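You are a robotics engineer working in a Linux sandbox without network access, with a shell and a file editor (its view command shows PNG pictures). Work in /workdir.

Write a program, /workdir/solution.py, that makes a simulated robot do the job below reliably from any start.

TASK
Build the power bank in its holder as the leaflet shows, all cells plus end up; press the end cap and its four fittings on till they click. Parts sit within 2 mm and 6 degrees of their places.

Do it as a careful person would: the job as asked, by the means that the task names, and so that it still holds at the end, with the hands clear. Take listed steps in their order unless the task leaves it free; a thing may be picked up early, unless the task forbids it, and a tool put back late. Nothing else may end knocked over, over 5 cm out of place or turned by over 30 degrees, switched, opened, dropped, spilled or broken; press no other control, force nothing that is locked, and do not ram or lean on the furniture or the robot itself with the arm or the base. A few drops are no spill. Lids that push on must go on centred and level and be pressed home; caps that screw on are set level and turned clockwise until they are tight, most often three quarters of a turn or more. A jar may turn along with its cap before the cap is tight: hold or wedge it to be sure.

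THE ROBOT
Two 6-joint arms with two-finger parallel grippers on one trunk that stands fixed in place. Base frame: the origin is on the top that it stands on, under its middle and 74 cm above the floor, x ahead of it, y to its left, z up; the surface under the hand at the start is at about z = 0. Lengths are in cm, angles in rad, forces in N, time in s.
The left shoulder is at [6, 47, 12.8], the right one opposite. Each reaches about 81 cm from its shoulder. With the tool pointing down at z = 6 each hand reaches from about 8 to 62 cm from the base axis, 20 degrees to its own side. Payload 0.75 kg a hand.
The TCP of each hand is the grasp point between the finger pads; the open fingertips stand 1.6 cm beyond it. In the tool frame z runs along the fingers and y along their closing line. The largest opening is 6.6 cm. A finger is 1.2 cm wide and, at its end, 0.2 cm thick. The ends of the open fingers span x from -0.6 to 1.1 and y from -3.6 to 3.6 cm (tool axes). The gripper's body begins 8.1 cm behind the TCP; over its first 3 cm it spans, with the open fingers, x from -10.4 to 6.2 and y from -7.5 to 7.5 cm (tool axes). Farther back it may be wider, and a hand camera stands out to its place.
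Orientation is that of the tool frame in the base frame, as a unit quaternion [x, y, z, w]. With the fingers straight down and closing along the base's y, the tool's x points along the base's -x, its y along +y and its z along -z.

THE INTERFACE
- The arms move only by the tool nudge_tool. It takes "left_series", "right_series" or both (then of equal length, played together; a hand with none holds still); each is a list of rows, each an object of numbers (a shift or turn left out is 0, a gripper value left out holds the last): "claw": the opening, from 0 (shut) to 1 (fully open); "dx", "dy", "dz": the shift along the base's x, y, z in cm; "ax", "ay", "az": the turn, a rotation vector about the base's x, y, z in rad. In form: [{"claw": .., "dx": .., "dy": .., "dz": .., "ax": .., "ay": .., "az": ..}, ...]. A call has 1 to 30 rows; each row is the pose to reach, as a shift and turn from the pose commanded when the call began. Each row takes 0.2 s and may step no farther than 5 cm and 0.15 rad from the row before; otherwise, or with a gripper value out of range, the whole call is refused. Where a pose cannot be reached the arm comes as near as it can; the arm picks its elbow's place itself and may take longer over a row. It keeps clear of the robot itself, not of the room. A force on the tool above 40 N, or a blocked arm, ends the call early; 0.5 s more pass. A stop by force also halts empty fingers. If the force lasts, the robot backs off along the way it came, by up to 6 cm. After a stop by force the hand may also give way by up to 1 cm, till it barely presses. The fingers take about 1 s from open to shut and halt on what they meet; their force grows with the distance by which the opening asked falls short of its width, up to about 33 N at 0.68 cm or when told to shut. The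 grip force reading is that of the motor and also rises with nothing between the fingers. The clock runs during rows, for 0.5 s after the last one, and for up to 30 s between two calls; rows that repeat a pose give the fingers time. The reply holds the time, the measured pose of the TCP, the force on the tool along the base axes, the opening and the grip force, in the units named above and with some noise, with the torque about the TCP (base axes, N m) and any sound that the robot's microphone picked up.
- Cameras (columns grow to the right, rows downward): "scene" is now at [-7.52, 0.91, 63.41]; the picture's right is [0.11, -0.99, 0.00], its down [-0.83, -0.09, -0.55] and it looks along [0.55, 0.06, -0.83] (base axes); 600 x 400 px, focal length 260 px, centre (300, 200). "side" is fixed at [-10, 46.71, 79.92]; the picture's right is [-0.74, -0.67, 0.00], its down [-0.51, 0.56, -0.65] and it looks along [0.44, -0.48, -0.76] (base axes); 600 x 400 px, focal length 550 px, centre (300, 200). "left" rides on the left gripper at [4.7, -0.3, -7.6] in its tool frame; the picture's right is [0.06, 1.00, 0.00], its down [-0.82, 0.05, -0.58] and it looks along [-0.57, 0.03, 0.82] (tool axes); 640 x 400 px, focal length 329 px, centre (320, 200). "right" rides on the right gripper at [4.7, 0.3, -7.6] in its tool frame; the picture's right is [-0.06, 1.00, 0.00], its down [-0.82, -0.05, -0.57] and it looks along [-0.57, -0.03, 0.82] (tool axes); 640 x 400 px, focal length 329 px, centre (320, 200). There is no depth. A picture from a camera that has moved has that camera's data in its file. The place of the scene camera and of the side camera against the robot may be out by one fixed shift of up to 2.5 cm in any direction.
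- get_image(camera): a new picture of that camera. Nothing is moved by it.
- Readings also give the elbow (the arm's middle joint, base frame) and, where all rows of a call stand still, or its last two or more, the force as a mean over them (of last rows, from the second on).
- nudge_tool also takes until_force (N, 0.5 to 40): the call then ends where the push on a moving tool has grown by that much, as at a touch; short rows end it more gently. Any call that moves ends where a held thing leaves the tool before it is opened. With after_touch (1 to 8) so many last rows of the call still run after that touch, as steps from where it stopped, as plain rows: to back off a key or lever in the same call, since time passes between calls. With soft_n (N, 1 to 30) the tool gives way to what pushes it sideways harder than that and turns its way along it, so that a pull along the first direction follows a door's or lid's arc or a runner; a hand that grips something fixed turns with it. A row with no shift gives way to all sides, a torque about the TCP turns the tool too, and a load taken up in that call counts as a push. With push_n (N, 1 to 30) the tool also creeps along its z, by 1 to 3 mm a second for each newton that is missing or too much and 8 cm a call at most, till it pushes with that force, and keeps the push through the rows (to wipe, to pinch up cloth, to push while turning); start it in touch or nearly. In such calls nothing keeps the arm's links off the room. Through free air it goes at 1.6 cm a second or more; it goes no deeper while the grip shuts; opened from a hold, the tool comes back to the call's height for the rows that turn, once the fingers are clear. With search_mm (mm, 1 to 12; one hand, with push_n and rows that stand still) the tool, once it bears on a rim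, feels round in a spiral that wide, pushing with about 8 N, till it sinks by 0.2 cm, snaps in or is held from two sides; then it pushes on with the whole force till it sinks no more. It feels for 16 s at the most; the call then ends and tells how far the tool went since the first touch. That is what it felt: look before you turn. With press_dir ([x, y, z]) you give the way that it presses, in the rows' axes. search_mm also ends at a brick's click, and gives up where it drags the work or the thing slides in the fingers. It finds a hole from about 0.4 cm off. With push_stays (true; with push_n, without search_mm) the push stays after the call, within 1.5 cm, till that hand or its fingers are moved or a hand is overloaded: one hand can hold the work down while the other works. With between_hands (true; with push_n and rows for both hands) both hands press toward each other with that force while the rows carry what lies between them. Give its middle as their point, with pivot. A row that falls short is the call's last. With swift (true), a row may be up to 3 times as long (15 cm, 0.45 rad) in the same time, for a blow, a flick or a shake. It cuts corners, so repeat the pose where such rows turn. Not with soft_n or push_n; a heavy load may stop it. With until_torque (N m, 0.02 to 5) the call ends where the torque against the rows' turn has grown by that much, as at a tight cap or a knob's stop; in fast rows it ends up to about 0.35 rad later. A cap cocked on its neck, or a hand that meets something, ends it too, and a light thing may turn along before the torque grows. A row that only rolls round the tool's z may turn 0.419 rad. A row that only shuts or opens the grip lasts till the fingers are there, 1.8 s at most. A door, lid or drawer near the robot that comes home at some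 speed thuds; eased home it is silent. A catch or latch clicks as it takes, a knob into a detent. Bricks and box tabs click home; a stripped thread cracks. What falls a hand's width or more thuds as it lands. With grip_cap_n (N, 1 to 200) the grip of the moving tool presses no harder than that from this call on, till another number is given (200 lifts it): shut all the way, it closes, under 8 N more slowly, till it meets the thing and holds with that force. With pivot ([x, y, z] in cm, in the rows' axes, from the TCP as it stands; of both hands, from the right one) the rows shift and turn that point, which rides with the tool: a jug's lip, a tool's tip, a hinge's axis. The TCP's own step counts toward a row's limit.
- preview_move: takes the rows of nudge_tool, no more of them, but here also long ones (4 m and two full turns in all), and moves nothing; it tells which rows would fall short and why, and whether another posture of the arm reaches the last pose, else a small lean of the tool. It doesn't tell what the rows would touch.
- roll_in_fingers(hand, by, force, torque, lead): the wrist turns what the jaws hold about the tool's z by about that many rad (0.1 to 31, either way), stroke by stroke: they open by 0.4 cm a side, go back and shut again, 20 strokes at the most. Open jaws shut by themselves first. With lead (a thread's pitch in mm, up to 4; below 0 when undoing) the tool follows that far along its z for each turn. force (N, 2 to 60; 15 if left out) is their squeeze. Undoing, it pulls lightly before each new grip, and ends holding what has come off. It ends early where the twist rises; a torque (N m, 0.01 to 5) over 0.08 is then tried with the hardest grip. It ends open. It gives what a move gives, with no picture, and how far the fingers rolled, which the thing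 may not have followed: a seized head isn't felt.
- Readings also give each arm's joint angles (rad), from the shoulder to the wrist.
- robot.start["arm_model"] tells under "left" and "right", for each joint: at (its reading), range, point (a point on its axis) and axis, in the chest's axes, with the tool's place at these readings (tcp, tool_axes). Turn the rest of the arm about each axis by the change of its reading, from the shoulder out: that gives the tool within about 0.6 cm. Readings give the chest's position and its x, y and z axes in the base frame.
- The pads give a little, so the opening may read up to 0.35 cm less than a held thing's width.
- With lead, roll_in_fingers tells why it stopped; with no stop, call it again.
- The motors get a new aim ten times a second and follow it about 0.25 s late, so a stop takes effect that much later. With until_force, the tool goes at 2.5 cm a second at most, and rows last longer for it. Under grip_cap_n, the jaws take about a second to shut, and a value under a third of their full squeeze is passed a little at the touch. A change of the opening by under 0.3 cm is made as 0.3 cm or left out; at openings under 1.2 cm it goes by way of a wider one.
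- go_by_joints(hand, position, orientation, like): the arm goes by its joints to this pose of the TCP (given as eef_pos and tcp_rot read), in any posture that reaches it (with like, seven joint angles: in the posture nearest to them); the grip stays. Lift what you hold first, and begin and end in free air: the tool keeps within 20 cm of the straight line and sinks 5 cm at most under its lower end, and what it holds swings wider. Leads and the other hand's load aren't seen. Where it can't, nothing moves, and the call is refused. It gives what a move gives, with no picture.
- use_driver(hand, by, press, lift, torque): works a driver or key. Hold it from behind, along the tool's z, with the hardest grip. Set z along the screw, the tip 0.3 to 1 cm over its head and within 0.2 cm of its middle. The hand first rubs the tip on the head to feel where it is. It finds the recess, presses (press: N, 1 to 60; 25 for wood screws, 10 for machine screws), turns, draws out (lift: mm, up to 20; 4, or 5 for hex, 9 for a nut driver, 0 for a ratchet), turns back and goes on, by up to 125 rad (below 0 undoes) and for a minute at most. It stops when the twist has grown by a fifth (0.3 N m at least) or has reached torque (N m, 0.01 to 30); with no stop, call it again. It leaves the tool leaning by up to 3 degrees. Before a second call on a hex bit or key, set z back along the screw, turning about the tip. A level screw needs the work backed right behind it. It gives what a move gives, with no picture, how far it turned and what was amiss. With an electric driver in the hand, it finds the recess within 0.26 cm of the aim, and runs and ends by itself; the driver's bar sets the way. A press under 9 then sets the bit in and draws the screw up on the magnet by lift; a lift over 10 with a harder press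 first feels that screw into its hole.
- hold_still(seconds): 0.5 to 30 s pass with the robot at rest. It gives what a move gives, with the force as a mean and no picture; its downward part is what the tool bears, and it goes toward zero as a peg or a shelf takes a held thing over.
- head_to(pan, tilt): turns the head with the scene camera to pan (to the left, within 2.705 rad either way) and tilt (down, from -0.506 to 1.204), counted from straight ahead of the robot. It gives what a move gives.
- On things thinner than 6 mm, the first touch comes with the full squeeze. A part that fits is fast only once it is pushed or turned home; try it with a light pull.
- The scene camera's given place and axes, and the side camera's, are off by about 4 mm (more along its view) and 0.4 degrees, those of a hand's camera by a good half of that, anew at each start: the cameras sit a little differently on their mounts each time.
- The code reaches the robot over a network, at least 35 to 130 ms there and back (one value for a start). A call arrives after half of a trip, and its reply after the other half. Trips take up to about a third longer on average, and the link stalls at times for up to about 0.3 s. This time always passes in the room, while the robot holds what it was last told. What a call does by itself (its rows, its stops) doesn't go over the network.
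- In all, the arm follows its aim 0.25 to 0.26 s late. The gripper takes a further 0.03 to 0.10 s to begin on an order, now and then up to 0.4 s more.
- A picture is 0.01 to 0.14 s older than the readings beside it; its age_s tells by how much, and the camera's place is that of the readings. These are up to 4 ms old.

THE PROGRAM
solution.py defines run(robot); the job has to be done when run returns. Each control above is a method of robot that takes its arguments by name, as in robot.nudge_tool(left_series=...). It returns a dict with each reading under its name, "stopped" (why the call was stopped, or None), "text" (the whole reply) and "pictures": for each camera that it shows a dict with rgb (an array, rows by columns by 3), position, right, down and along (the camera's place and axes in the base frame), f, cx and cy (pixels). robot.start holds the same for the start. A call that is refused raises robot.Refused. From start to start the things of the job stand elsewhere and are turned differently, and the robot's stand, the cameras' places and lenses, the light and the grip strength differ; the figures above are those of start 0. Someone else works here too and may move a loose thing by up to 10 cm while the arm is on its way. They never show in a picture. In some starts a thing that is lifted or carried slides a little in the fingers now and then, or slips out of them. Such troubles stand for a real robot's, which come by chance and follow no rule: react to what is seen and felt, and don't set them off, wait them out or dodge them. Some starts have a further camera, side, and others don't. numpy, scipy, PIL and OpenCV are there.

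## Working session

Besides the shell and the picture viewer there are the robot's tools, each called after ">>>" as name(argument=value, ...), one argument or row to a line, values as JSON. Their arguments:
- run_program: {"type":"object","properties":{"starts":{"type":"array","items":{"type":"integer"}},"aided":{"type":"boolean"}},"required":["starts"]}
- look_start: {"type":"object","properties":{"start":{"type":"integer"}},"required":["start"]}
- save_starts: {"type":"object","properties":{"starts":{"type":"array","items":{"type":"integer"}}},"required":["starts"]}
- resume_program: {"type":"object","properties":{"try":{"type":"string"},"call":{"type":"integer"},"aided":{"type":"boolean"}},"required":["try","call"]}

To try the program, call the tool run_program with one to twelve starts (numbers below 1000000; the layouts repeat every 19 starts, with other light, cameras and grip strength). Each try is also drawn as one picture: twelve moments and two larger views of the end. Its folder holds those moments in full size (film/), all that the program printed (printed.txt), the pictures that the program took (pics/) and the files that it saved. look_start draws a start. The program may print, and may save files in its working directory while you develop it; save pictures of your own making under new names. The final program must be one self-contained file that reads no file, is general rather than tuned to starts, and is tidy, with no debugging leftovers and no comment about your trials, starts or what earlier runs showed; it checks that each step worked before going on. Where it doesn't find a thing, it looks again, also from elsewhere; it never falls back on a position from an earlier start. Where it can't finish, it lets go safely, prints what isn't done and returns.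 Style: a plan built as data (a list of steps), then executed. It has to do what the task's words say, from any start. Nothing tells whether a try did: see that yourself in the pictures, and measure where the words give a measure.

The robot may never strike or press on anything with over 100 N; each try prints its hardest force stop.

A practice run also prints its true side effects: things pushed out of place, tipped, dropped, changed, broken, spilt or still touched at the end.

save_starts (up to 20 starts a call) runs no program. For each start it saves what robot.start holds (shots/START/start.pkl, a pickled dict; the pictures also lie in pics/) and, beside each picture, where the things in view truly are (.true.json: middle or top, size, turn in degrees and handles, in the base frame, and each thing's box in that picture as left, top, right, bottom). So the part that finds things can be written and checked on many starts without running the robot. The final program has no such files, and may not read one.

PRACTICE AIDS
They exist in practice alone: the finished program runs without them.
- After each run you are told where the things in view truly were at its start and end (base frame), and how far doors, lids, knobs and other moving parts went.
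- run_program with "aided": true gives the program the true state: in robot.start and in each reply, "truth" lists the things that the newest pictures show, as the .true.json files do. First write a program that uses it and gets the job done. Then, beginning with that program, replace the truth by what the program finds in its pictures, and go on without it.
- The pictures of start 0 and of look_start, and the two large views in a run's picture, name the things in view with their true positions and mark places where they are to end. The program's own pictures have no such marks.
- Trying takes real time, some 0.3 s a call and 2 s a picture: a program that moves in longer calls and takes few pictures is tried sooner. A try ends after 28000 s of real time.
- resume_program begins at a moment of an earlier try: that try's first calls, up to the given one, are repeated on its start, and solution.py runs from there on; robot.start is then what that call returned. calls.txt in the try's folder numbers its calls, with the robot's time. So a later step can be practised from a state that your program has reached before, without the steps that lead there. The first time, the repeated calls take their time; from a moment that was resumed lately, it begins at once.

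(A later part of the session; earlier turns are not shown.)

```bash
cd /workdir && wc -l src/*.py dev/*.py && cat dev/build.sh && cat src/10_geom.py src/20_solid.py src/30_parts.py
```

```text
   108 src/10_geom.py
   110 src/20_solid.py
   102 src/30_parts.py
   254 src/40_fit.py
    48 src/45_hand.py
   195 src/50_arm.py
    68 src/55_space.py
   137 src/60_bench.py
   154 src/80_skills.py
    23 src/90_plan.py
    17 dev/an1.py
     8 dev/an10.py
     8 dev/an2.py
     8 dev/an3.py
    12 dev/an4.py
    23 dev/an5.py
    24 dev/an6.py
    13 dev/an7.py
     7 dev/an8.py
    14 dev/an9.py
    47 dev/base0.py
    38 dev/bundle.py
    28 dev/cal1.py
    20 dev/cal2.py
    33 dev/cal3.py
    45 dev/cal4.py
    33 dev/cal5.py
     6 dev/ed.py
    44 dev/fing.py
    34 dev/fing2.py
    98 dev/hooks.py
    27 dev/kin0.py
    31 dev/off.py
    15 dev/ov.py
   105 dev/parts_D.py
    10 dev/plot.py
    26 dev/rect.py
    12 dev/sheet.py
    24 dev/vis.py
    49 dev/x_collect.py
    58 dev/x_lib.py
    11 dev/x_r.py
    21 dev/x_servo.py
    24 dev/x_servo2.py
    11 dev/x_t1.py
  2183 total
#!/bin/sh
# usage: build.sh [extra files appended after src/*.py; a .pkl is embedded as STATE]  -> solution.py
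cd /workdir
python3 - "$@" <<'P'
import glob,sys,base64
fs=sorted(glob.glob('src/*.py'))+sys.argv[1:]
def text(f): return 'STATE=%r'%base64.b64encode(open(f,'rb').read()) if f.endswith('.pkl') else open(f).read().strip('\n')
open('solution.py','w').write('\n\n\n'.join(map(text,fs))+'\n')
compile(open('solution.py').read(),'solution.py','exec')
P
from dataclasses import dataclass

import numpy as np
import cv2
from scipy.linalg import block_diag
from scipy.ndimage import gaussian_filter1d
from scipy.optimize import least_squares
from scipy.spatial.transform import Rotation

# ---------------------------------------------------------------- geometry
# Lengths are in cm.  A pose is a 4 x 4 matrix.

EX, EY, EZ = np.eye(3)
DEG = np.pi / 180


def unit(v):
    v = np.asarray(v, float)
    return v / np.maximum(np.linalg.norm(v, axis=-1, keepdims=True), 1e-12)


def wrap(angle, period=2 * np.pi):
    return (angle + period / 2) % period - period / 2


def pose(t=(0, 0, 0), rot=None):
    T = np.eye(4)
    T[:3, 3] = t
    if rot is not None:
        T[:3, :3] = rot
    return T


def shift(x=0.0, y=0.0, z=0.0):
    return pose((x, y, z))


def turn(vector):
    return cv2.Rodrigues(np.asarray(vector, float))[0]


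def turn_vector(rot):
    axis = np.array([rot[2, 1] - rot[1, 2], rot[0, 2] - rot[2, 0], rot[1, 0] - rot[0, 1]]) / 2
    sine, cosine = np.linalg.norm(axis), (np.trace(rot) - 1) / 2
    if cosine < -0.9:
        return Rotation.from_matrix(rot).as_rotvec()
    return axis * (np.arctan2(sine, cosine) / max(sine, 1e-12))


def spin(axis, angle):
    return pose(rot=turn(np.asarray(axis) * angle))


def flat(x, y, z, yaw=0.0):
    return shift(x, y, z) @ spin(EZ, yaw)


def inv(T):
    return pose(-T[:3, :3].T @ T[:3, 3], T[:3, :3].T)


def apply(T, points):
    return np.asarray(points, float) @ T[:3, :3].T + T[:3, 3]


def step6(v):
    """The pose of a shift and a rotation vector."""
    return pose(v[:3], turn(v[3:]))


def log6(T):
    return np.r_[T[:3, 3], turn_vector(T[:3, :3])]


def tidy(T):
    return step6(log6(T))


def gap6(A, B):
    """Shift and rotation vector, in base axes, that take pose A to pose B."""
    return np.r_[B[:3, 3] - A[:3, 3], turn_vector(B[:3, :3] @ A[:3, :3].T)]


def moved(T, v):
    """Pose T after a shift and a turn about its own origin, both in base axes."""
    return pose(T[:3, 3] + v[:3], turn(v[3:]) @ T[:3, :3])


def raised(T, height):
    return shift(z=height) @ T


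def tool_pose(point, heading, lean=0.0):
    """The tool with its camera looking toward `heading`, and its fingers leaning that way by `lean`."""
    return pose(point) @ spin(EZ, heading) @ spin(EY, np.pi - lean)


def yaw_of(T):
    return np.arctan2(T[1, 0], T[0, 0])


def level(T):
    return flat(*T[:3, 3], yaw_of(T))


def tilt_of(T):
    return np.arccos(np.clip(T[2, 2], -1, 1))


# ---------------------------------------------------------------- shapes

COLOUR = dict(
    wood=(.70, .57, .40), teal=(.12, .58, .63), steel=(.27, .27, .29), base=(.20, .20, .21),
    bore=(.03, .03, .03), brass=(.72, .57, .25), white=(.85, .85, .85), grey=(.45, .45, .45),
    purple=(.45, .30, .68), orange=(.85, .47, .17), green=(.13, .38, .22), blue=(.12, .28, .60),
    red=(.75, .15, .13), yellow=(.85, .75, .27), black=(.10, .10, .10), brown=(.45, .30, .20),
    tin=(.55, .55, .55), gold=(.62, .52, .25), navy=(.06, .12, .30))


def paint(name, light=1.0):
    """Red, green and blue of a colour in that light, and its number."""
    return (*(light * c for c in COLOUR[name]), list(COLOUR).index(name))


def disc(r, x=0.0, y=0.0, n=24):
    a = np.arange(n) * 2 * np.pi / n
    return np.c_[np.cos(a), np.sin(a)] * r / np.cos(np.pi / n) ** (2 / 3) + (x, y)


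def rect(w, h, x=0.0, y=0.0, r=0.0):
    quarters = []
    for k, (sx, sy) in enumerate(((1, 1), (-1, 1), (-1, -1), (1, -1))):
        a = (k + np.linspace(0, 1, 5 if r else 1)) * np.pi / 2
        quarters.append(np.c_[np.cos(a), np.sin(a)] * r + (sx * (w / 2 - r) + x, sy * (h / 2 - r) + y))
    return np.vstack(quarters)


class Slab:
    """An outline with holes, drawn out from z0 to z1.  `edges` tells which of its edges are fitted:
    t(op), b(ottom), v(ertical), h(ole tops), f(eet of holes).  A rounded slab shows only its outline."""

    def __init__(self, outline, z0, z1, colour, holes=(), side=None, wall=None, edges='tbvhf', rounded=False):
        rings = [np.asarray(outline, float)] + [h[::-1] for h in holes]
        self.a = np.vstack(rings)
        self.e = np.vstack([np.roll(r, -1, 0) - r for r in rings])
        self.before = np.vstack([r - np.roll(r, 1, 0) for r in rings])
        self.in_hole = np.arange(len(self.a)) >= len(rings[0])
        self.z0, self.z1, self.edges = z0, z1, edges
        self.lo, self.hi = np.r_[self.a.min(0), z0], np.r_[self.a.max(0), z1]
        light = (0.85, 0.85, 0.85) if rounded else (1.0, 0.6, 0.48)
        self.paint = np.array([paint(c or colour, lit) for c, lit in zip((colour, side, wall), light)])

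    def cast(self, o, d):
        """For rays from o along d: the indices of those that hit, their range and their colour."""
        with np.errstate(divide='ignore', invalid='ignore'):
            t0, t1 = (self.lo - o) / d, (self.hi - o) / d
            leave = np.maximum(t0, t1).min(1)
            rays = np.flatnonzero((np.minimum(t0, t1).max(1) <= leave) & (leave > 0))
            if not len(rays):
                return rays, rays, np.zeros((0, 4))
            d = d[rays]
            w = self.a - o[:2]
            det = d[:, :1] * self.e[:, 1] - d[:, 1:2] * self.e[:, 0]
            t = (w[:, 0] * self.e[:, 1] - w[:, 1] * self.e[:, 0]) / det
            s = (w[:, 0] * d[:, 1:2] - w[:, 1] * d[:, :1]) / det
            crosses = (s >= 0) & (s < 1)
            z = o[2] + t * d[:, 2:]
            walls = np.where(crosses & (t > 0) & (z >= self.z0) & (z <= self.z1), t, np.inf)
            nearest = walls.argmin(1)
            reach, face = walls.min(1), 1 + self.in_hole[nearest]
            lid = ((self.z1 if o[2] > self.z1 else self.z0) - o[2]) / d[:, 2]
            on_lid = ((crosses & (t > lid[:, None])).sum(1) % 2 == 1) & (lid > 0) & (lid < reach)
        reach, face = np.where(on_lid, lid, reach), np.where(on_lid, 0, face)
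        hit = np.isfinite(reach)
        return rays[hit], reach[hit], self.paint[face[hit]]

    def samples(self, eye, pitch):
        """Points along the edges that may show from the eye, with their directions."""
        length = np.linalg.norm(self.e, axis=1)
        along = np.arange(pitch / 2, length.sum(), pitch)
        k = np.searchsorted(np.cumsum(length), along)
        part = (along - np.cumsum(length)[k]) / length[k] + 1
        xy, way = self.a[k] + self.e[k] * part[:, None], np.c_[unit(self.e[k]), np.zeros(len(k))]
        points, ways = [np.zeros((0, 3))], [np.zeros((0, 3))]
        for key, z, hole in (('t', self.z1, False), ('b', self.z0, False),
                             ('h', self.z1, True), ('f', self.z0, True)):
            if key in self.edges:
                pick = self.in_hole[k] == hole
                points.append(np.c_[xy[pick], np.full(pick.sum(), z)])
                ways.append(way[pick])
        if 'v' in self.edges:
            to_eye = eye[:2] - self.a
            faces = [e[:, 1] * to_eye[:, 0] - e[:, 0] * to_eye[:, 1] > 0 for e in (self.e, self.before)]
            z = np.arange(self.z0 + min(pitch, self.z1 - self.z0) / 2, self.z1, pitch)
            for corner in self.a[(faces[0] != faces[1]) & ~self.in_hole]:
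                points.append(np.c_[np.tile(corner, (len(z), 1)), z])
                ways.append(np.tile(EZ, (len(z), 1)))
        return np.vstack(points), np.vstack(ways)


class Body:
    """A shape at a pose."""

    def __init__(self, slabs, T):
        self.slabs, self.T = slabs, T

    @property
    def pos(self):
        return self.T[:3, 3]

    def cast(self, origin, dirs, reach, colour):
        """Updates range and colour of those rays that meet this body first."""
        o, d = apply(inv(self.T), origin), dirs @ self.T[:3, :3]
        for slab in self.slabs:
            rays, t, paint = slab.cast(o, d)
            first = t < reach[rays]
            reach[rays[first]], colour[rays[first]] = t[first], paint[first]

# ---------------------------------------------------------------- the parts (x is the long axis, z = 0 the foot)

CORNERS = ((1, 1), (1, -1), (-1, 1), (-1, -1))
BORES = (np.arange(6) - 2.5) * 2.058
PORTS, WINDOW, BUTTON, LENS = (-4.41, -2.0), 0.8, 3.3, 5.0


def decal(outline, z, colour, edges='t'):
    return Slab(outline, z - 0.01, z + 0.002, colour, edges=edges)


def corner_pieces(x, y, inner, thick, length, *rest, **more):
    """An L-shaped piece in each corner of the rectangle (+-x, +-y)."""
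    ell = np.array([(x, inner), (x, y), (x - length, y), (x - length, y - thick[1]),
                    (x - thick[0], y - thick[1]), (x - thick[0], inner)])
    return [Slab((ell * (sx, sy))[::sx * sy], *rest, **more) for sx, sy in CORNERS]


def knob(colour, stem):
    return [Slab(disc(0.6), 0.55, 1.09, colour, rounded=True), Slab(disc(stem, n=12), 0, 0.55, colour, rounded=True)]


@dataclass(eq=False)
class Kind:
    """`turns`: in how many turns about z it looks the same (0: in all).  `tip`: how low the fingertips grip it."""
    name: str
    size: tuple
    slabs: list
    turns: int = 2
    tip: float = 0.0
    leans: tuple = (0, 6, 12)


MAT = Kind('mat', (68, 28, 0.3), [Slab(rect(68, 28, r=1.0), 0, 0.3, 'teal', edges='tb')])
RACK = Kind('rack', (12.4, 9.2, 1.5), [
    Slab(rect(12.4, 9.2), 0, 1.5, 'white', [disc(1.0, x, y) for x in (-4.2, 0, 4.2) for y in (-2.7, 2.7)], edges='tbv')])
HOLDER = Kind('holder', (17, 8, 0.8), [
    Slab(rect(17, 8, r=0.57), 0, 0.77, 'steel'),
    *corner_pieces(7.408, 2.293, 0.17, (0.72, 0.72), 2.119, 0.77, 2.0, 'brass')])
BASE = Kind('base', (14.8, 3.6, 2.39), [
    Slab(rect(13.1, 2.9, r=0.45), 0, 1.2, 'base', edges=''),
    Slab(rect(12.638, 2.417, r=0.3), 1.2, 2.39, 'base', [disc(0.939, x) for x in BORES], wall='bore', edges='h')])
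CELL = Kind('cell', (1.82, 1.82, 6.5), [
    Slab(disc(0.91), 0.06, 6.44, 'purple', rounded=True), Slab(disc(0.665), 6.44, 6.5, 'white', edges='t')],
    turns=0, tip=4.7, leans=(10, 18, 26, 0))
SPACER = Kind('spacer', (12.63, 2.44, 1.36), [
    Slab(rect(12.63, 2.44, r=0.25), 0, 0.72, 'orange', [rect(12.0, 1.9)], edges='bv'),
    Slab(rect(12.63, 2.44, r=0.25), 0.72, 0.82, 'orange', [disc(0.41, x) for x in BORES], edges='thf'),
    *corner_pieces(6.228, 1.181, 0.4, (0.3, 0.15), 0.9, 0.82, 1.36, 'orange', edges='t'),
    *[Slab(rect(1.5, 0.35, 5.1 * sx, 0.85 * sy), 0.82, 1.1, 'orange', edges='') for sx, sy in CORNERS]],
    tip=0.2, leans=(6, 12, 0, 18))
STRIP = Kind('contact strip', (11.22, 1.11, 0.28), [
    Slab(rect(11.22, 1.11), 0, 0.23, 'brown'), Slab(rect(11.0, 0.8), 0.23, 0.29, 'tin', edges=''),
    *[decal(disc(0.19, x, n=12), 0.29, 'gold') for x in BORES]], tip=-0.12)
BOARD = Kind('board', (11.83, 2.02, 0.8), [
    Slab(rect(11.83, 2.02, r=0.12), 0, 0.16, 'green', edges='tb'),
    *[Slab(rect(1.45, 0.725, x), 0.16, 0.805, 'tin', side='green', edges='t') for x in (-4.425, -2.013)],
    Slab(rect(2.257, 1.464, WINDOW), 0.16, 0.395, 'black', [rect(2.1, 1.3, WINDOW)]),
    Slab(rect(0.615, 0.615, 3.313), 0.16, 0.495, 'tin', side='green', edges='t'),
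    Slab(disc(0.205, 5.05, n=12), 0.16, 0.745, 'white')], turns=1, tip=-0.2)
GAUGE = Kind('gauge', (2.02, 1.22, 0.6), [
    Slab(rect(2.02, 1.22), 0, 0.6, 'white'), decal(rect(1.805, 0.995), 0.6, 'base')], turns=1, tip=0.25)
SLEEVE = Kind('sleeve', (13.16, 2.89, 7.1), [
    Slab(rect(13.16, 2.89, r=0.47), 0, 7.1, 'blue', [rect(12.815, 2.545, r=0.3)], wall='navy', edges='tbvh')],
    tip=5.0, leans=(10, 18, 26, 0))
CAP = Kind('end cap', (13.16, 2.93, 1.0), [
    Slab(rect(13.16, 2.93, r=0.52), 0.155, 1.0, 'white', edges='tbv'), Slab(rect(12.6, 2.4), 0, 0.155, 'grey', edges=''),
    *[decal(rect(1.27, 0.565, x), 1.0, 'base') for x in PORTS], decal(rect(2.18, 1.275, 0.81), 1.0, 'black'),
    decal(disc(0.347, BUTTON, n=16), 1.0, 'base'), decal(disc(0.395, LENS, n=16), 1.0, 'base')],
    turns=1, tip=0.3, leans=(6, 12, 0, 18))
RED = Kind('red button', (1.2, 1.2, 1.15), knob('red', 0.3), turns=0, tip=0.6)
YELLOW = Kind('yellow lens', (1.2, 1.2, 1.15), knob('yellow', 0.35), turns=0, tip=0.6)
COVER = Kind('port cover', (1.68, 0.99, 1.05), [
    Slab(rect(1.68, 0.985, r=0.12), 0.56, 1.02, 'black', rounded=True),
    Slab(rect(1.2, 0.5), 0, 0.56, 'black', rounded=True)], tip=0.6)


class Thing(Body):
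    """One part of a kind, where it was last seen."""

    def __init__(self, kind, T):
        super().__init__(kind.slabs, T)
        self.kind, self.built = kind, False

    @property
    def middle(self):
        return apply(self.T, (0, 0, self.kind.size[2] / 2))

    def outline(self):
        """Points all over its box."""
        x, y, z = (np.linspace(-s / 2, s / 2, int(s / 1.5) + 2) for s in self.kind.size)
        grid = np.stack(np.meshgrid(x, y, z + self.kind.size[2] / 2), -1).reshape(-1, 3)
        return grid * (1, 1, 1) if self.kind.turns else grid * (0.8, 0.8, 1)

    def distance(self, points):
        half = np.array(self.kind.size) / 2
        p = np.abs(apply(inv(self.T), points) - (0, 0, half[2]))
        if self.kind.turns:
            out = p - half
        else:
            out = np.c_[np.hypot(p[:, 0], p[:, 1]) - half[0], p[:, 2] - half[2]]
        return np.linalg.norm(np.maximum(out, 0), axis=1) + np.minimum(out.max(1), 0)
```

```bash
cd /workdir && cat src/40_fit.py src/45_hand.py
```

```text
# ---------------------------------------------------------------- fitting shapes to pictures

class View:
    """A picture with the pose T of its camera; `hand` holds the fingers that stand in it."""

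    def __init__(self, picture, T=None, hand=None):
        self.rgb = np.asarray(picture['rgb'], np.float32) / 255
        self.f = picture['f']
        self.centre = np.array([picture['cx'], picture['cy']]) - 0.5
        self.size = np.array(self.rgb.shape[1::-1])
        axes = np.array([picture[k] for k in ('right', 'down', 'along')], float).T
        self.read = pose(picture['position'], Rotation.from_matrix(axes).as_matrix())
        self.T = self.read.copy() if T is None else T
        self.hand = hand

    @property
    def pos(self):
        return self.T[:3, 3]

    def project(self, points):
        p = apply(inv(self.T), points)
        return p[..., :2] / np.maximum(p[..., 2:], 0.5) * self.f + self.centre

    def rays(self, uv):
        uv = np.asarray(uv, float)
        return np.concatenate([(uv - self.centre) / self.f, np.ones(uv.shape[:-1] + (1,))], -1) @ self.T[:3, :3].T

    def on_level(self, uv, z):
        d = self.rays(uv)
        return self.pos + d * ((z - self.pos[2]) / np.minimum(d[..., 2:], -1e-3))

    def inside(self, uv, margin=0):
        return ((uv >= margin) & (uv <= self.size - 1 - margin)).all(-1)

    def sample(self, uv, image=None):
        uv = np.asarray(uv, np.float32)
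        return cv2.remap(self.rgb if image is None else image, uv[..., 0], uv[..., 1], cv2.INTER_LINEAR,
                         borderMode=cv2.BORDER_REPLICATE)

    def look(self, uv, scene):
        """Depth and colour that the scene should show at these pixels."""
        d = self.rays(uv)
        reach = -self.pos[2] / np.minimum(d[:, 2], -1e-3)
        colour = np.tile(paint('wood'), (len(d), 1))
        for body in scene:
            body.cast(self.pos, d, reach, colour)
        if self.hand is not None:
            self.hand.cast(uv, reach, colour)
        return reach, colour


class Edges:
    """The edge points of a body that show in a view, each with the change of colour to expect across it."""

    def __init__(self, view, body, scene, spacing=4.0):
        self.view, self.body = view, body
        eye = apply(inv(body.T), view.pos)
        found = []
        for slab in body.slabs:
            near = np.linalg.norm(np.clip(eye, slab.lo, slab.hi) - eye)
            found.append(slab.samples(eye, spacing * max(near, 6) / view.f))
        self.p, self.way = (np.vstack(part) for part in zip(*found))
        uv, normal, depth = self.project()
        self.keep(view.inside(uv, 4) & (depth > 2))
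        uv, normal, depth = self.project()
        n = len(uv)
        probes = np.vstack([uv + normal * s for s in (-0.4, 0.4, -2.0, 2.0)])
        reach, colour = view.look(probes, scene if body in scene else [body, *scene])
        reach, colour = reach.reshape(4, n), colour.reshape(4, n, 4)
        shading, colour = colour[0, :, 3] == colour[1, :, 3], colour[..., :3]
        slack = 0.04 + 2.5 * depth / view.f
        slack = slack + 0.25 * np.abs(self.way[:, 2])
        shows = (reach[:2].min(0) > depth - slack) & (np.abs(reach[:2] - depth).min(0) < slack)
        change, wide = colour[1] - colour[0], colour[3] - colour[2]
        alone = np.linalg.norm(change - wide, axis=1) < 0.4 * np.linalg.norm(change, axis=1)
        grey = change.mean(1, keepdims=True)
        hue = [c / (c.mean(1, keepdims=True) + 0.08) for c in colour[:2]]
        tinted = np.linalg.norm(np.diff(hue[1] - hue[0], axis=1), axis=1)[:, None] > 0.3
        self.tint = unit(np.where(tinted, change - 0.7 * grey, change))
        self.contrast = np.abs((change * self.tint).sum(1))
        self.trust = np.where(alone, 1.0, 0.25) * np.where(tinted[:, 0] | (np.abs(grey[:, 0]) > 0.3), 1.0, 0.6)
        self.trust[shading] *= 0.25
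        free = ~view.hand.at(view.hand.near, uv) if view.hand is not None else True
        self.keep(shows & free & (self.contrast > 0.05))

    def __len__(self):
        return len(self.p)

    def keep(self, which):
        for key in ('p', 'way', 'tint', 'contrast', 'trust'):
            if hasattr(self, key):
                setattr(self, key, getattr(self, key)[which])

    def project(self):
        to_view = inv(self.view.T) @ self.body.T
        p, way = apply(to_view, self.p), self.way @ to_view[:3, :3].T
        depth = np.maximum(p[:, 2:], 0.5)
        along = unit(way[:, :2] - p[:, :2] * way[:, 2:] / depth)
        return p[:, :2] / depth * self.view.f + self.view.centre, along[:, ::-1] * (1, -1), p[:, 2]

    def slopes(self, span):
        """Offsets across each edge point, and how strongly the picture changes there as expected."""
        uv, normal, _ = self.project()
        s = np.arange(-span - 2, span + 2.1, 0.5)
        line = uv[:, None] + normal[:, None] * s[:, None]
        aside = normal[:, None, ::-1] * (1, -1)
        profile = sum(self.view.sample(line + aside * k) for k in (-1.2, 0, 1.2)) / 3
        slope = gaussian_filter1d(np.einsum('nsc,nc->ns', profile, self.tint), 1.2, axis=1, order=1) * 2
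        level = gaussian_filter1d(profile.mean(2), 3.0, axis=1)
        return s, slope, slope / (0.012 + 0.05 * level + 0.06 * self.contrast[:, None])

    def measure(self, span):
        """Finds each point's edge in the picture: where it lies, and how sure that is."""
        uv, normal, _ = self.project()
        s, slope, strength = self.slopes(span)
        mid, left, right = slope[:, 1:-1], slope[:, :-2], slope[:, 2:]
        strength, s = strength[:, 1:-1], s[1:-1]
        score = np.where((mid > left) & (mid >= right) & (strength > 0.12),
                         np.minimum(np.abs(strength), 2.0) ** 0.7 * np.exp(-(s / span) ** 2), 0)
        row, best = np.arange(len(uv)), score.argmax(1)
        l, m, r = left[row, best], mid[row, best], right[row, best]
        offset = s[best] + np.clip(0.25 * (r - l) / np.maximum(2 * m - l - r, 1e-9), -0.25, 0.25)
        self.seen, self.normal = uv + normal * offset[:, None], normal
        self.sure = np.where(score[row, best] > 0, np.minimum(strength[row, best], 1.0), 0)

    def misfit(self):
        """The pixel errors, and their derivatives by a motion of the body in the camera's frame."""
        p = apply(inv(self.view.T) @ self.body.T, self.p)
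        xy = p[:, :2] / p[:, 2:]
        error = ((xy * self.view.f + self.view.centre - self.seen) * self.normal).sum(1)
        by_shift = np.c_[self.normal, -(xy * self.normal).sum(1)] * self.view.f / p[:, 2:]
        return error, np.c_[by_shift, np.cross(p, by_shift)]

    def agreement(self):
        """The share of the expected edges that the picture shows where they should be."""
        if not len(self):
            return 0.0
        self.measure(2.0)
        good = (np.abs(self.misfit()[0]) < 1.0) * np.minimum(self.sure * 3, 1)
        return float((good * self.trust).sum() / self.trust.sum())


def adjoint(T):
    """Carries a small motion (shift, turn) from the frame T into the frame that T is given in."""
    R, t = T[:3, :3], T[:3, 3]
    return np.block([[R, np.cross(t, R, axisb=0, axisc=0)], [np.zeros((3, 3)), R]])


def spread(cm, deg):
    """The covariance of a pose that is unsure by these shifts and turns."""
    return np.diag(np.maximum(np.r_[np.broadcast_to(cm, 3), np.broadcast_to(deg, 3) * DEG], 1e-4) ** 2)


class Free:
    """An unknown motion of some views and bodies together, about the frame `about`, with its covariance."""

    def __init__(self, members, about, cov):
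        self.members, self.about, self.cov = members, about.copy(), cov
        self.weight, self.x = np.linalg.inv(cov), np.zeros(6)

    def advance(self, dx):
        motion = self.about @ step6(dx) @ inv(self.about)
        self.about = self.about @ step6(dx)
        self.x = self.x + dx
        for member in self.members:
            member.T = tidy(motion @ member.T)


def solve(edges, frees, scale):
    """One robust Gauss-Newton step."""
    H = block_diag(*[f.weight for f in frees])
    g = H @ np.concatenate([f.x for f in frees])
    for e in edges:
        error, by_motion = e.misfit()
        J = np.hstack([by_motion @ adjoint(inv(e.view.T) @ f.about) * ((e.body in f.members) - (e.view in f.members))
                       for f in frees])
        w = e.sure * e.trust / (1 + (error / scale) ** 2) ** 2 / max(scale, 1.0) ** 2
        H += J.T @ (J * w[:, None])
        g += J.T @ (w * error)
    covariance = np.linalg.inv(H)
    dx = -covariance @ g
    for k, f in enumerate(frees):
        own = slice(6 * k, 6 * k + 6)
        f.advance(dx[own])
        f.cov = covariance[own, own]


def refine(pairs, frees, scene, spans=(6, 4, 2.5, 2)):
    """Moves the unknowns until each (view, body) pair lines up.  Returns the pairs' edges."""
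    edges = []
    for k, span in enumerate(spans):
        if k % 2 == 0:
            edges = [Edges(view, body, scene) for view, body in pairs]
        used = [e for e in edges if len(e)]
        for _ in range(2):
            for e in used:
                e.measure(span)
            for _ in range(2):
                solve(used, frees, span * 0.45)
    return edges


def best_slide(edges, reach):
    """The shift in the picture, up to `reach` pixels, at which these edges of one view match best."""
    view = edges[0].view
    uv, normal, _ = (np.concatenate(part) for part in zip(*[e.project() for e in edges]))
    tint, contrast, trust = (np.concatenate([getattr(e, key) for e in edges]) for key in ('tint', 'contrast', 'trust'))
    some = np.arange(len(uv))[::len(uv) // 400 + 1]
    soft = cv2.GaussianBlur(view.rgb, (0, 0), 1.2)
    steps = np.arange(-reach, reach + 0.1, 1.5)
    slides = np.stack(np.meshgrid(steps, steps), -1).reshape(-1, 2)
    at = uv[some, None] + slides
    across = normal[some, None] * 1.5
    change = np.einsum('nsc,nc->ns', view.sample(at + across, soft) - view.sample(at - across, soft), tint[some])
    score = trust[some] @ np.clip(change / (0.03 + 0.35 * contrast[some, None]), -0.3, 1) / trust[some].sum()
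    best = (score * (1 - 0.12 * (slides ** 2).sum(1) / reach ** 2)).argmax()
    return slides[best], score[best]



def rate_poses(edges, poses, blur):
    """How well the picture matches these edges with their body at each of many poses."""
    view, some = edges.view, slice(None, None, len(edges) // 120 + 1)
    to_view = (inv(view.T) @ poses).astype(np.float32)
    p, way = (np.asarray(v[some], np.float32) @ to_view[:, :3, :3].transpose(0, 2, 1) for v in (edges.p, edges.way))
    p += to_view[:, None, :3, 3]
    xy = p[..., :2] / np.maximum(p[..., 2:], 0.5)
    across = unit(way[..., :2] - xy * way[..., 2:])[..., ::-1] * (1, -1) * blur * 1.25
    uv, soft = xy * view.f + view.centre, cv2.GaussianBlur(view.rgb, (0, 0), blur)
    change = np.einsum('snc,nc->sn', view.sample(uv + across, soft) - view.sample(uv - across, soft), edges.tint[some])
    score = np.clip(change / (0.03 + 0.35 * edges.contrast[some]), -0.3, 1) * view.inside(uv)
    return score @ edges.trust[some] / edges.trust[some].sum()


def motions(about, *ranges):
    """All motions about a frame that combine the given shifts along, and turns about, its axes."""
    grid = np.stack(np.meshgrid(*ranges, indexing='ij'), -1).reshape(-1, 6)
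    steps = np.tile(np.eye(4), (len(grid), 1, 1))
    steps[:, :3, :3], steps[:, :3, 3] = Rotation.from_rotvec(grid[:, 3:]).as_matrix(), grid[:, :3]
    return about @ steps @ inv(about)


def best_few(edges, poses, blur, count):
    """The best of the poses that clearly differ from each other."""
    score, found = rate_poses(edges, poses, blur), []
    marks = np.c_[edges.p[::len(edges) // 8 + 1], np.ones(len(edges))[::len(edges) // 8 + 1]]
    places = (poses @ marks.T)[:, :3]
    pixel = np.linalg.norm(places[0].mean(1) - edges.view.pos) / edges.view.f
    while len(found) < count and score.max() > 0:
        best = score.argmax()
        found.append(poses[best])
        score[np.abs(places - places[best]).max((1, 2)) < 4 * blur * pixel] = 0
    return found
class Fingers:
    """The outline of both fingers in their own camera's picture.  `mount` is the camera's pose in the tool frame."""

    RIM = np.array([(1.82, 2.59, -3.5), (0.94, 0.0, 1.46), (-0.11, 0.0, 1.46), (-1.88, 0.49, -3.5)])
    ROOT = np.array([(-1.88, 9.0, -3.5), (1.0, 9.0, -3.5)])
    KNUCKLE = np.array([(2.35, 1.0, -4.0), (2.35, 9.0, -4.0), (0.0, 9.0, -5.0), (0.0, 1.0, -5.0)])

    def __init__(self, view, mount, width):
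        self.view, self.width = view, width
        self.mask = np.zeros(view.rgb.shape[:2], np.uint8)
        for side in (-1, 1):
            for outline in (np.vstack([self.RIM, self.ROOT]), self.KNUCKLE):
                cv2.fillPoly(self.mask, [np.round(self.pixels(outline, side, mount) * 16).astype(np.int32)], 1, shift=4)
        self.near = cv2.dilate(self.mask, np.ones((9, 9), np.uint8))

    def pixels(self, points, side, mount):
        p = apply(inv(mount), (points + (0, self.width / 2, 0)) * (1, side, 1))
        return p[:, :2] / p[:, 2:] * self.view.f + self.view.centre

    @staticmethod
    def at(mask, uv):
        return mask[np.clip(np.round(uv[:, 1]).astype(int), 0, mask.shape[0] - 1),
                    np.clip(np.round(uv[:, 0]).astype(int), 0, mask.shape[1] - 1)] > 0

    def cast(self, uv, reach, colour):
        hidden = self.at(self.mask, uv)
        reach[hidden], colour[hidden] = 1.0, paint('black')

    def rims(self, mount):
        """For the three edges at the end of each finger: where it starts, where it ends, and its outward normal."""
        for side in (-1, 1):
            uv = self.pixels(self.RIM, side, mount)
            for a, b in ((uv[1], uv[1] + (uv[0] - uv[1]) * 0.4), (uv[1], uv[2]), (uv[2], uv[2] + (uv[3] - uv[2]) * 0.6)):
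                normal = unit((b - a)[::-1] * (1, -1))
                yield a, b, normal * np.sign(normal @ (a - uv.mean(0)))

    def measure(self, mount, span):
        """Finds those edges in the picture."""
        s, self.seen = np.arange(-span, span, 0.1), []
        for a, b, normal in self.rims(mount):
            points = a + np.linspace(0.2, 0.8, 5)[:, None] * (b - a)
            line = points[:, None] + normal * s[:, None]
            level = sum(self.view.sample(line + normal[::-1] * (k, -k)) for k in range(-2, 3)).mean(2) / 5
            slope = gaussian_filter1d(level, 7, axis=1, order=1) * 10
            self.seen.append((points + normal * s[slope.argmax(1), None])[slope.max(1) > 0.03])

    def misfit(self, mount):
        return np.concatenate([(seen - a) @ normal for (a, _, normal), seen in zip(self.rims(mount), self.seen)])
```

```bash
cd /workdir && cat src/50_arm.py src/55_space.py
```

```text
# ---------------------------------------------------------------- the arms

class Trouble(Exception):
    """A step went wrong."""


class Chain:
    """The kinematics of one arm, with the errors of its joint readings."""

    JOINTS = [0, 1, 3, 4, 5, 6]
    UNSURE = np.r_[[2.5 * DEG] * 6, [0.6 * DEG] * 4, [0.5] * 3, [0.4 * DEG] * 3]

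    def __init__(self, model, chest):
        self.at, self.range, points, axes = (np.array(model[key], float)[self.JOINTS]
                                             for key in ('at', 'range', 'point', 'axis'))
        self.points, self.axes = apply(chest, points), unit(axes) @ chest[:3, :3].T
        self.home = chest @ pose(model['tcp'], Rotation.from_matrix(np.array(model['tool_axes']).T).as_matrix())
        self.shoulder = self.points[1]
        self.errors = np.zeros(len(self.UNSURE))

    def nominal(self, q):
        """The tool's pose, its Jacobian and the places of the joints, if the readings were true."""
        R, t, axes, points = np.eye(3), np.zeros(3), [], []
        for axis, point, angle in zip(self.axes, self.points, q - self.at):
            axes.append(R @ axis)
            points.append(R @ point + t)
            R = R @ turn(axis * angle)
            t = points[-1] - R @ point
        T, axes, points = pose(t, R) @ self.home, np.array(axes), np.array(points)
        return T, np.vstack([np.cross(axes, T[:3, 3] - points).T, axes.T]), points

    def bent(self, q, errors=None):
        """The same with the errors: offsets of the joints, their sag under gravity and a shift of the whole arm."""
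        errors = self.errors if errors is None else errors
        T, J, _ = self.nominal(q)
        lever = (J[2] - 12 * np.cross(J[3:].T, T[:3, 2])[:, 2]) / 50
        T, J, points = self.nominal(q + errors[:6] + np.r_[0, errors[6:10], 0] * lever)
        return step6(errors[10:]) @ T, J, points

    def tool(self, q):
        return self.bent(q)[0]

    def solve(self, T, q, model=None):
        """The joints near q that bring the tool to T, or None."""
        for _ in range(20):
            now, J, _ = (model or self.bent)(q)
            dq = np.linalg.solve(J + 1e-9 * np.eye(6), gap6(now, T))
            size = np.abs(dq).max()
            q = q + dq * min(1.0, 0.5 / max(size, 1e-9))
            if size < 2e-5:
                return q
        return None

    def posture(self, T):
        """The joints for T with the elbow up and the wrist bent down, or None if a joint would be near its end."""
        wrist = T[:3, 3] - 20 * T[:3, 2] - self.shoulder
        if np.linalg.norm(wrist) > 59.0:
            return None
        q = self.at.copy()
        before = self.points[4] - self.shoulder
        q[0] = wrap(q[0] + (np.arctan2(wrist[1], wrist[0]) - np.arctan2(before[1], before[0])) * self.axes[0, 2])
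        q[1:5] = 0.4, 1.1, 0.0, 1.5
        now, J, _ = self.nominal(q)
        spun = now[:3, :3].T @ T[:3, :3]
        q[5] += np.arctan2(spun[1, 0] - spun[0, 1], spun[0, 0] + spun[1, 1]) * np.sign(J[3:, 5] @ now[:3, 2])
        q = self.solve(T, q)
        if q is None:
            return None
        q[5] = wrap(q[5])
        return q if self.usable(q, 0.08) else None

    def usable(self, q, margin):
        inside = (q > self.range[:, 0] + margin).all() and (q < self.range[:, 1] - margin).all()
        return inside and q[2] > 0.45 + margin and q[4] > 0.2 + margin and abs(q[3]) < 1.8 - margin


class Arm:
    """Moves one arm.  Friction keeps each joint behind its aim, so the aim is set that far ahead (`slack`)."""

    BAND = np.array([2.2, 14.0, 6.0, 3.5, 7.0, 3.5]) * 1e-3

    def __init__(self, robot, side):
        self.robot, self.side = robot, side
        start = robot.start
        chest = pose(start['chest position'], Rotation.from_matrix(np.array(start['chest axes']).T).as_matrix())
        self.chain = Chain(start['arm_model'][side], chest)
        self.slack = np.zeros(6)
        self.held = self.grip = None
        self.take(start)
        self.full = self.width
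        self.mount = inv(self.read) @ View(start['pictures'][side]).T

    def take(self, reply):
        self.reply = reply
        self.read = pose(reply[self.side + '_eef_pos'], Rotation.from_quat(reply[self.side + '_tcp_rot']).as_matrix())
        q = np.array(reply[self.side + '_joint angles'])[Chain.JOINTS]
        exact = self.chain.solve(self.read, q, self.chain.nominal)
        self.q = q if exact is None else exact
        self.width = reply[self.side + '_width']
        if self.held:
            self.held.T = self.T @ self.grip

    @property
    def T(self):
        return self.chain.tool(self.q)

    def view(self):
        view = View(self.robot.get_image(camera=self.side)['pictures'][self.side], self.T @ self.mount)
        view.hand = Fingers(view, self.mount, self.width)
        return view

    def send(self, rows, width=None, **how):
        """Runs rows of shifts and turns; tells whether they ran to their end."""
        series = [dict(zip(('dx', 'dy', 'dz', 'ax', 'ay', 'az'), map(float, row))) for row in rows]
        if width is not None:
            series = [dict(row, claw=float(np.clip(width / self.full, 0, 1))) for row in series]
        self.take(self.robot.nudge_tool(**{self.side + '_series': series}, **how))
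        if self.reply['stopped']:
            self.slack = np.zeros(6)
        return not self.reply['stopped']

    def jaws(self, width):
        return self.send(np.zeros((2, 6)), width)

    def follow(self, path, width=None, rest=0):
        """Runs through a list of joint angles, and rests for some rows at its end."""
        path = list(path) + [path[-1]] * rest
        for first in range(0, len(path), 28):
            origin, before, rows = self.chain.tool(self.q + self.slack), path[first - 1] if first else self.q, []
            last = np.zeros(6)
            for q in path[first:first + 28]:
                self.slack = np.where(np.abs(q - before) > 3e-4, np.sign(q - before) * self.BAND, self.slack)
                step = gap6(origin, self.chain.tool(q + self.slack)) - last
                last = last + step / max(1.0, np.linalg.norm(step[:3]) / 4.8, np.linalg.norm(step[3:]) / 0.14)
                rows.append(last)
                before = q
            if not self.send(rows, width):
                return False
        return True

    def error(self, T, point):
        """The shift of a point in the tool's frame, and the turn, that are missing to pose T."""
        return gap6(self.T @ pose(point), T @ pose(point))

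    def creep(self, want, **how):
        """A short shift and turn of the tool.  The arm ignores tiny turns, so a turn starts with a wiggle."""
        turning, roll = want[3:].any(), self.T[:3, 2]
        used, J = np.repeat([1, turning], 3), self.chain.nominal(self.q)[1]
        n = int(np.ceil(max(np.linalg.norm(want[:3]) / 0.5, np.linalg.norm(want[3:]) / 0.05, 0.5)))
        shares, wiggle = np.arange(1, n + 1)[:, None] / n, np.zeros((n + turning, 6))
        if turning:
            shares = np.vstack([shares[:1] / 2, shares])
            wiggle[:-1, 3:] = roll * 0.02
        step = want.copy()
        for _ in range(25):
            rows, slack = shares * step + wiggle, self.slack
            aims = np.linalg.solve(J, rows.T).T
            for change in np.diff(aims, axis=0, prepend=0):
                slack = np.clip(slack + change, -self.BAND, self.BAND)
            step += (want - J @ (aims[-1] - slack + self.slack)) * used
        before = self.q
        if not self.send(rows, **how):
            return False
        went = self.q - before
        self.slack = np.where((np.abs(went) > 4e-3) & (not turning), np.sign(went) * self.BAND, slack)
        return True

    def steer(self, T, point, turning=False, gain=1.0):
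        """One short step down that brings a point in the tool's frame to where it is at pose T."""
        want = self.error(T, point) * np.r_[gain, gain, 1, [turning] * 3]
        want[2] = min(want[2], -0.05)
        want[:3] -= np.cross(want[3:], self.T[:3, :3] @ point)
        if not self.creep(want):
            raise Trouble('the hand met something')
        return self.error(T, point)

    def line(self, T, cm=1.0, q=None):
        """The joint angles along the straight way to T, as far as the arm reaches."""
        path = [self.q if q is None else q]
        start = self.chain.tool(path[0])
        gap = gap6(start, T)
        n = int(np.ceil(max(np.linalg.norm(gap[:3]) / cm, np.linalg.norm(gap[3:]) / 0.07, 0.5)))
        for k in range(1, n + 1):
            q = self.chain.solve(moved(start, gap * k / n), path[-1])
            if q is None or not self.chain.usable(q, 0.02):
                break
            path.append(q)
        return path[1:] or path

    def arc(self, start, goal):
        """The joint angles between two postures, all joints in step, easing in and out."""
        speeds = np.array([self.chain.nominal(q)[1] @ (goal - start) for q in np.linspace(start, goal, 5)])
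        n = max(np.linalg.norm(speeds[:, :3], axis=1).max() / 3.0, np.linalg.norm(speeds[:, 3:], axis=1).max() / 0.1)
        steps = np.r_[0.5, np.ones(int(n)), 0.5]
        return [start + (goal - start) * part for part in np.cumsum(steps) / steps.sum()]
# ---------------------------------------------------------------- keeping clear

def lattice(xs, ys, zs, radius):
    points = np.stack(np.meshgrid(xs, ys, zs), -1).reshape(-1, 3)
    return np.c_[points, np.full(len(points), radius)]


def finger_balls():
    balls = []
    for z in (1.4, 0.8, 0.1, -0.7, -1.6, -2.5, -3.5, -5.0, -6.5):
        part = min((1.46 - z) / 5, 1.2)
        balls.append(lattice(np.linspace(-0.11 - 1.8 * part, 0.94 + 0.9 * part, 3), (0.5 * part + 0.1, 2.6 * part + 0.2), [z],
                             0.1 + 0.35 * part))
    return np.vstack(balls)


FINGER = finger_balls()
PALM = np.vstack([lattice((-2, 0, 2), np.linspace(-6.8, 6.8, 9), [-8.8], 1.4),
                  lattice((3.5, 5.3), (-1, 1), [-8.2], 1.6), lattice((-9.6, -7, -4.5), (-1.5, 1.5), (-11.3, -13.5), 1.6),
                  lattice([0], [0], (-12, -15, -18, -21), 4.5)])
POLE = [Thing(Kind('pole', (9.4, 9.4, 7), [], turns=0), np.eye(4)),
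        Thing(Kind('pole', (6.4, 6.4, 70), [], turns=0), spin(EY, -5 * DEG))]


def room(arm, q, width, obstacles, load=None):
    """How far the arm in posture q, with the points `load` in its tool frame, stays from the table and the obstacles."""
    T, _, joints = arm.chain.bent(q)
    finger = FINGER + (0, width / 2, 0, 0)
    balls = np.vstack([finger, finger * (1, -1, 1, 1), PALM] + ([] if load is None else [np.c_[load, load[:, 0] * 0]]))
    points = np.vstack([apply(T, balls[:, :3]), np.linspace(joints[2], joints[4], 7)])
    radii = np.r_[balls[:, 3], np.full(7, 4.0)]
    least = (points[:, 2] - radii).min()
    for thing in obstacles:
        near = np.linalg.norm(points - thing.middle, axis=1) - radii < np.linalg.norm(thing.kind.size) / 2 + least
        if near.any():
            least = min(least, (thing.distance(points[near]) - radii[near]).min())
    return least


def lifted(arm, q, height):
    """Posture q with the arm swung up at the shoulder till the tool is that high."""
    q = q.copy()
    while arm.chain.tool(q)[2, 3] < height and q[1] > -1.0:
        q += (0, -0.02, 0, 0, 0.02 * (q[4] < 2.05), 0)
    return q


def route(arm, goal, width, obstacles):
    """The lowest of some ways to the posture `goal` that keeps clear, or None."""
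    load = apply(arm.grip, arm.held.outline()) if arm.held else None
    ends = [room(arm, q, width, obstacles, load) for q in (arm.q, goal)]
    for margin, plumb in ((1.5, 0), (1.5, 3), (0.7, 0), (0.7, 3), (0.7, 7), (0.2, 7)):
        up, down = ([q] + (arm.line(raised(arm.chain.tool(q), plumb), q=q) if plumb else []) for q in (arm.q, goal))
        for height, drawn_in in ((0, 0), (11, 0), (14, 0), (18, 0), (23, 0), (18, 0.4), (25, 0.4), (25, -0.4)):
            vias = [lifted(arm, q, height) for q in (up[-1], down[-1])]
            if drawn_in:
                vias.insert(1, lifted(arm, sum(vias) / 2 + np.array([0, -0.7, 1, 0, -0.3, 0]) * drawn_in, height))
            path = list(up)
            for q in vias + down[-1:]:
                if np.abs(q - path[-1]).max() > 1e-6:
                    path += arm.arc(path[-1], q)
            path = path[1:] + down[-2::-1] or [goal]
            tips = np.array([arm.chain.tool(q)[:3, 3] for q in [arm.q] + path])
            away = [np.linalg.norm((tips[1:] - tip) * (1, 1, not plumb), axis=1) for tip in tips[[0, -1]]]
            needed = np.minimum(margin, np.minimum(*[end - 0.15 + 0.1 * margin * far for end, far in zip(ends, away)]))
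            if all(arm.chain.usable(q, 0) and room(arm, q, width, obstacles, load) >= need for q, need in zip(path, needed)):
                return path
    return None
```

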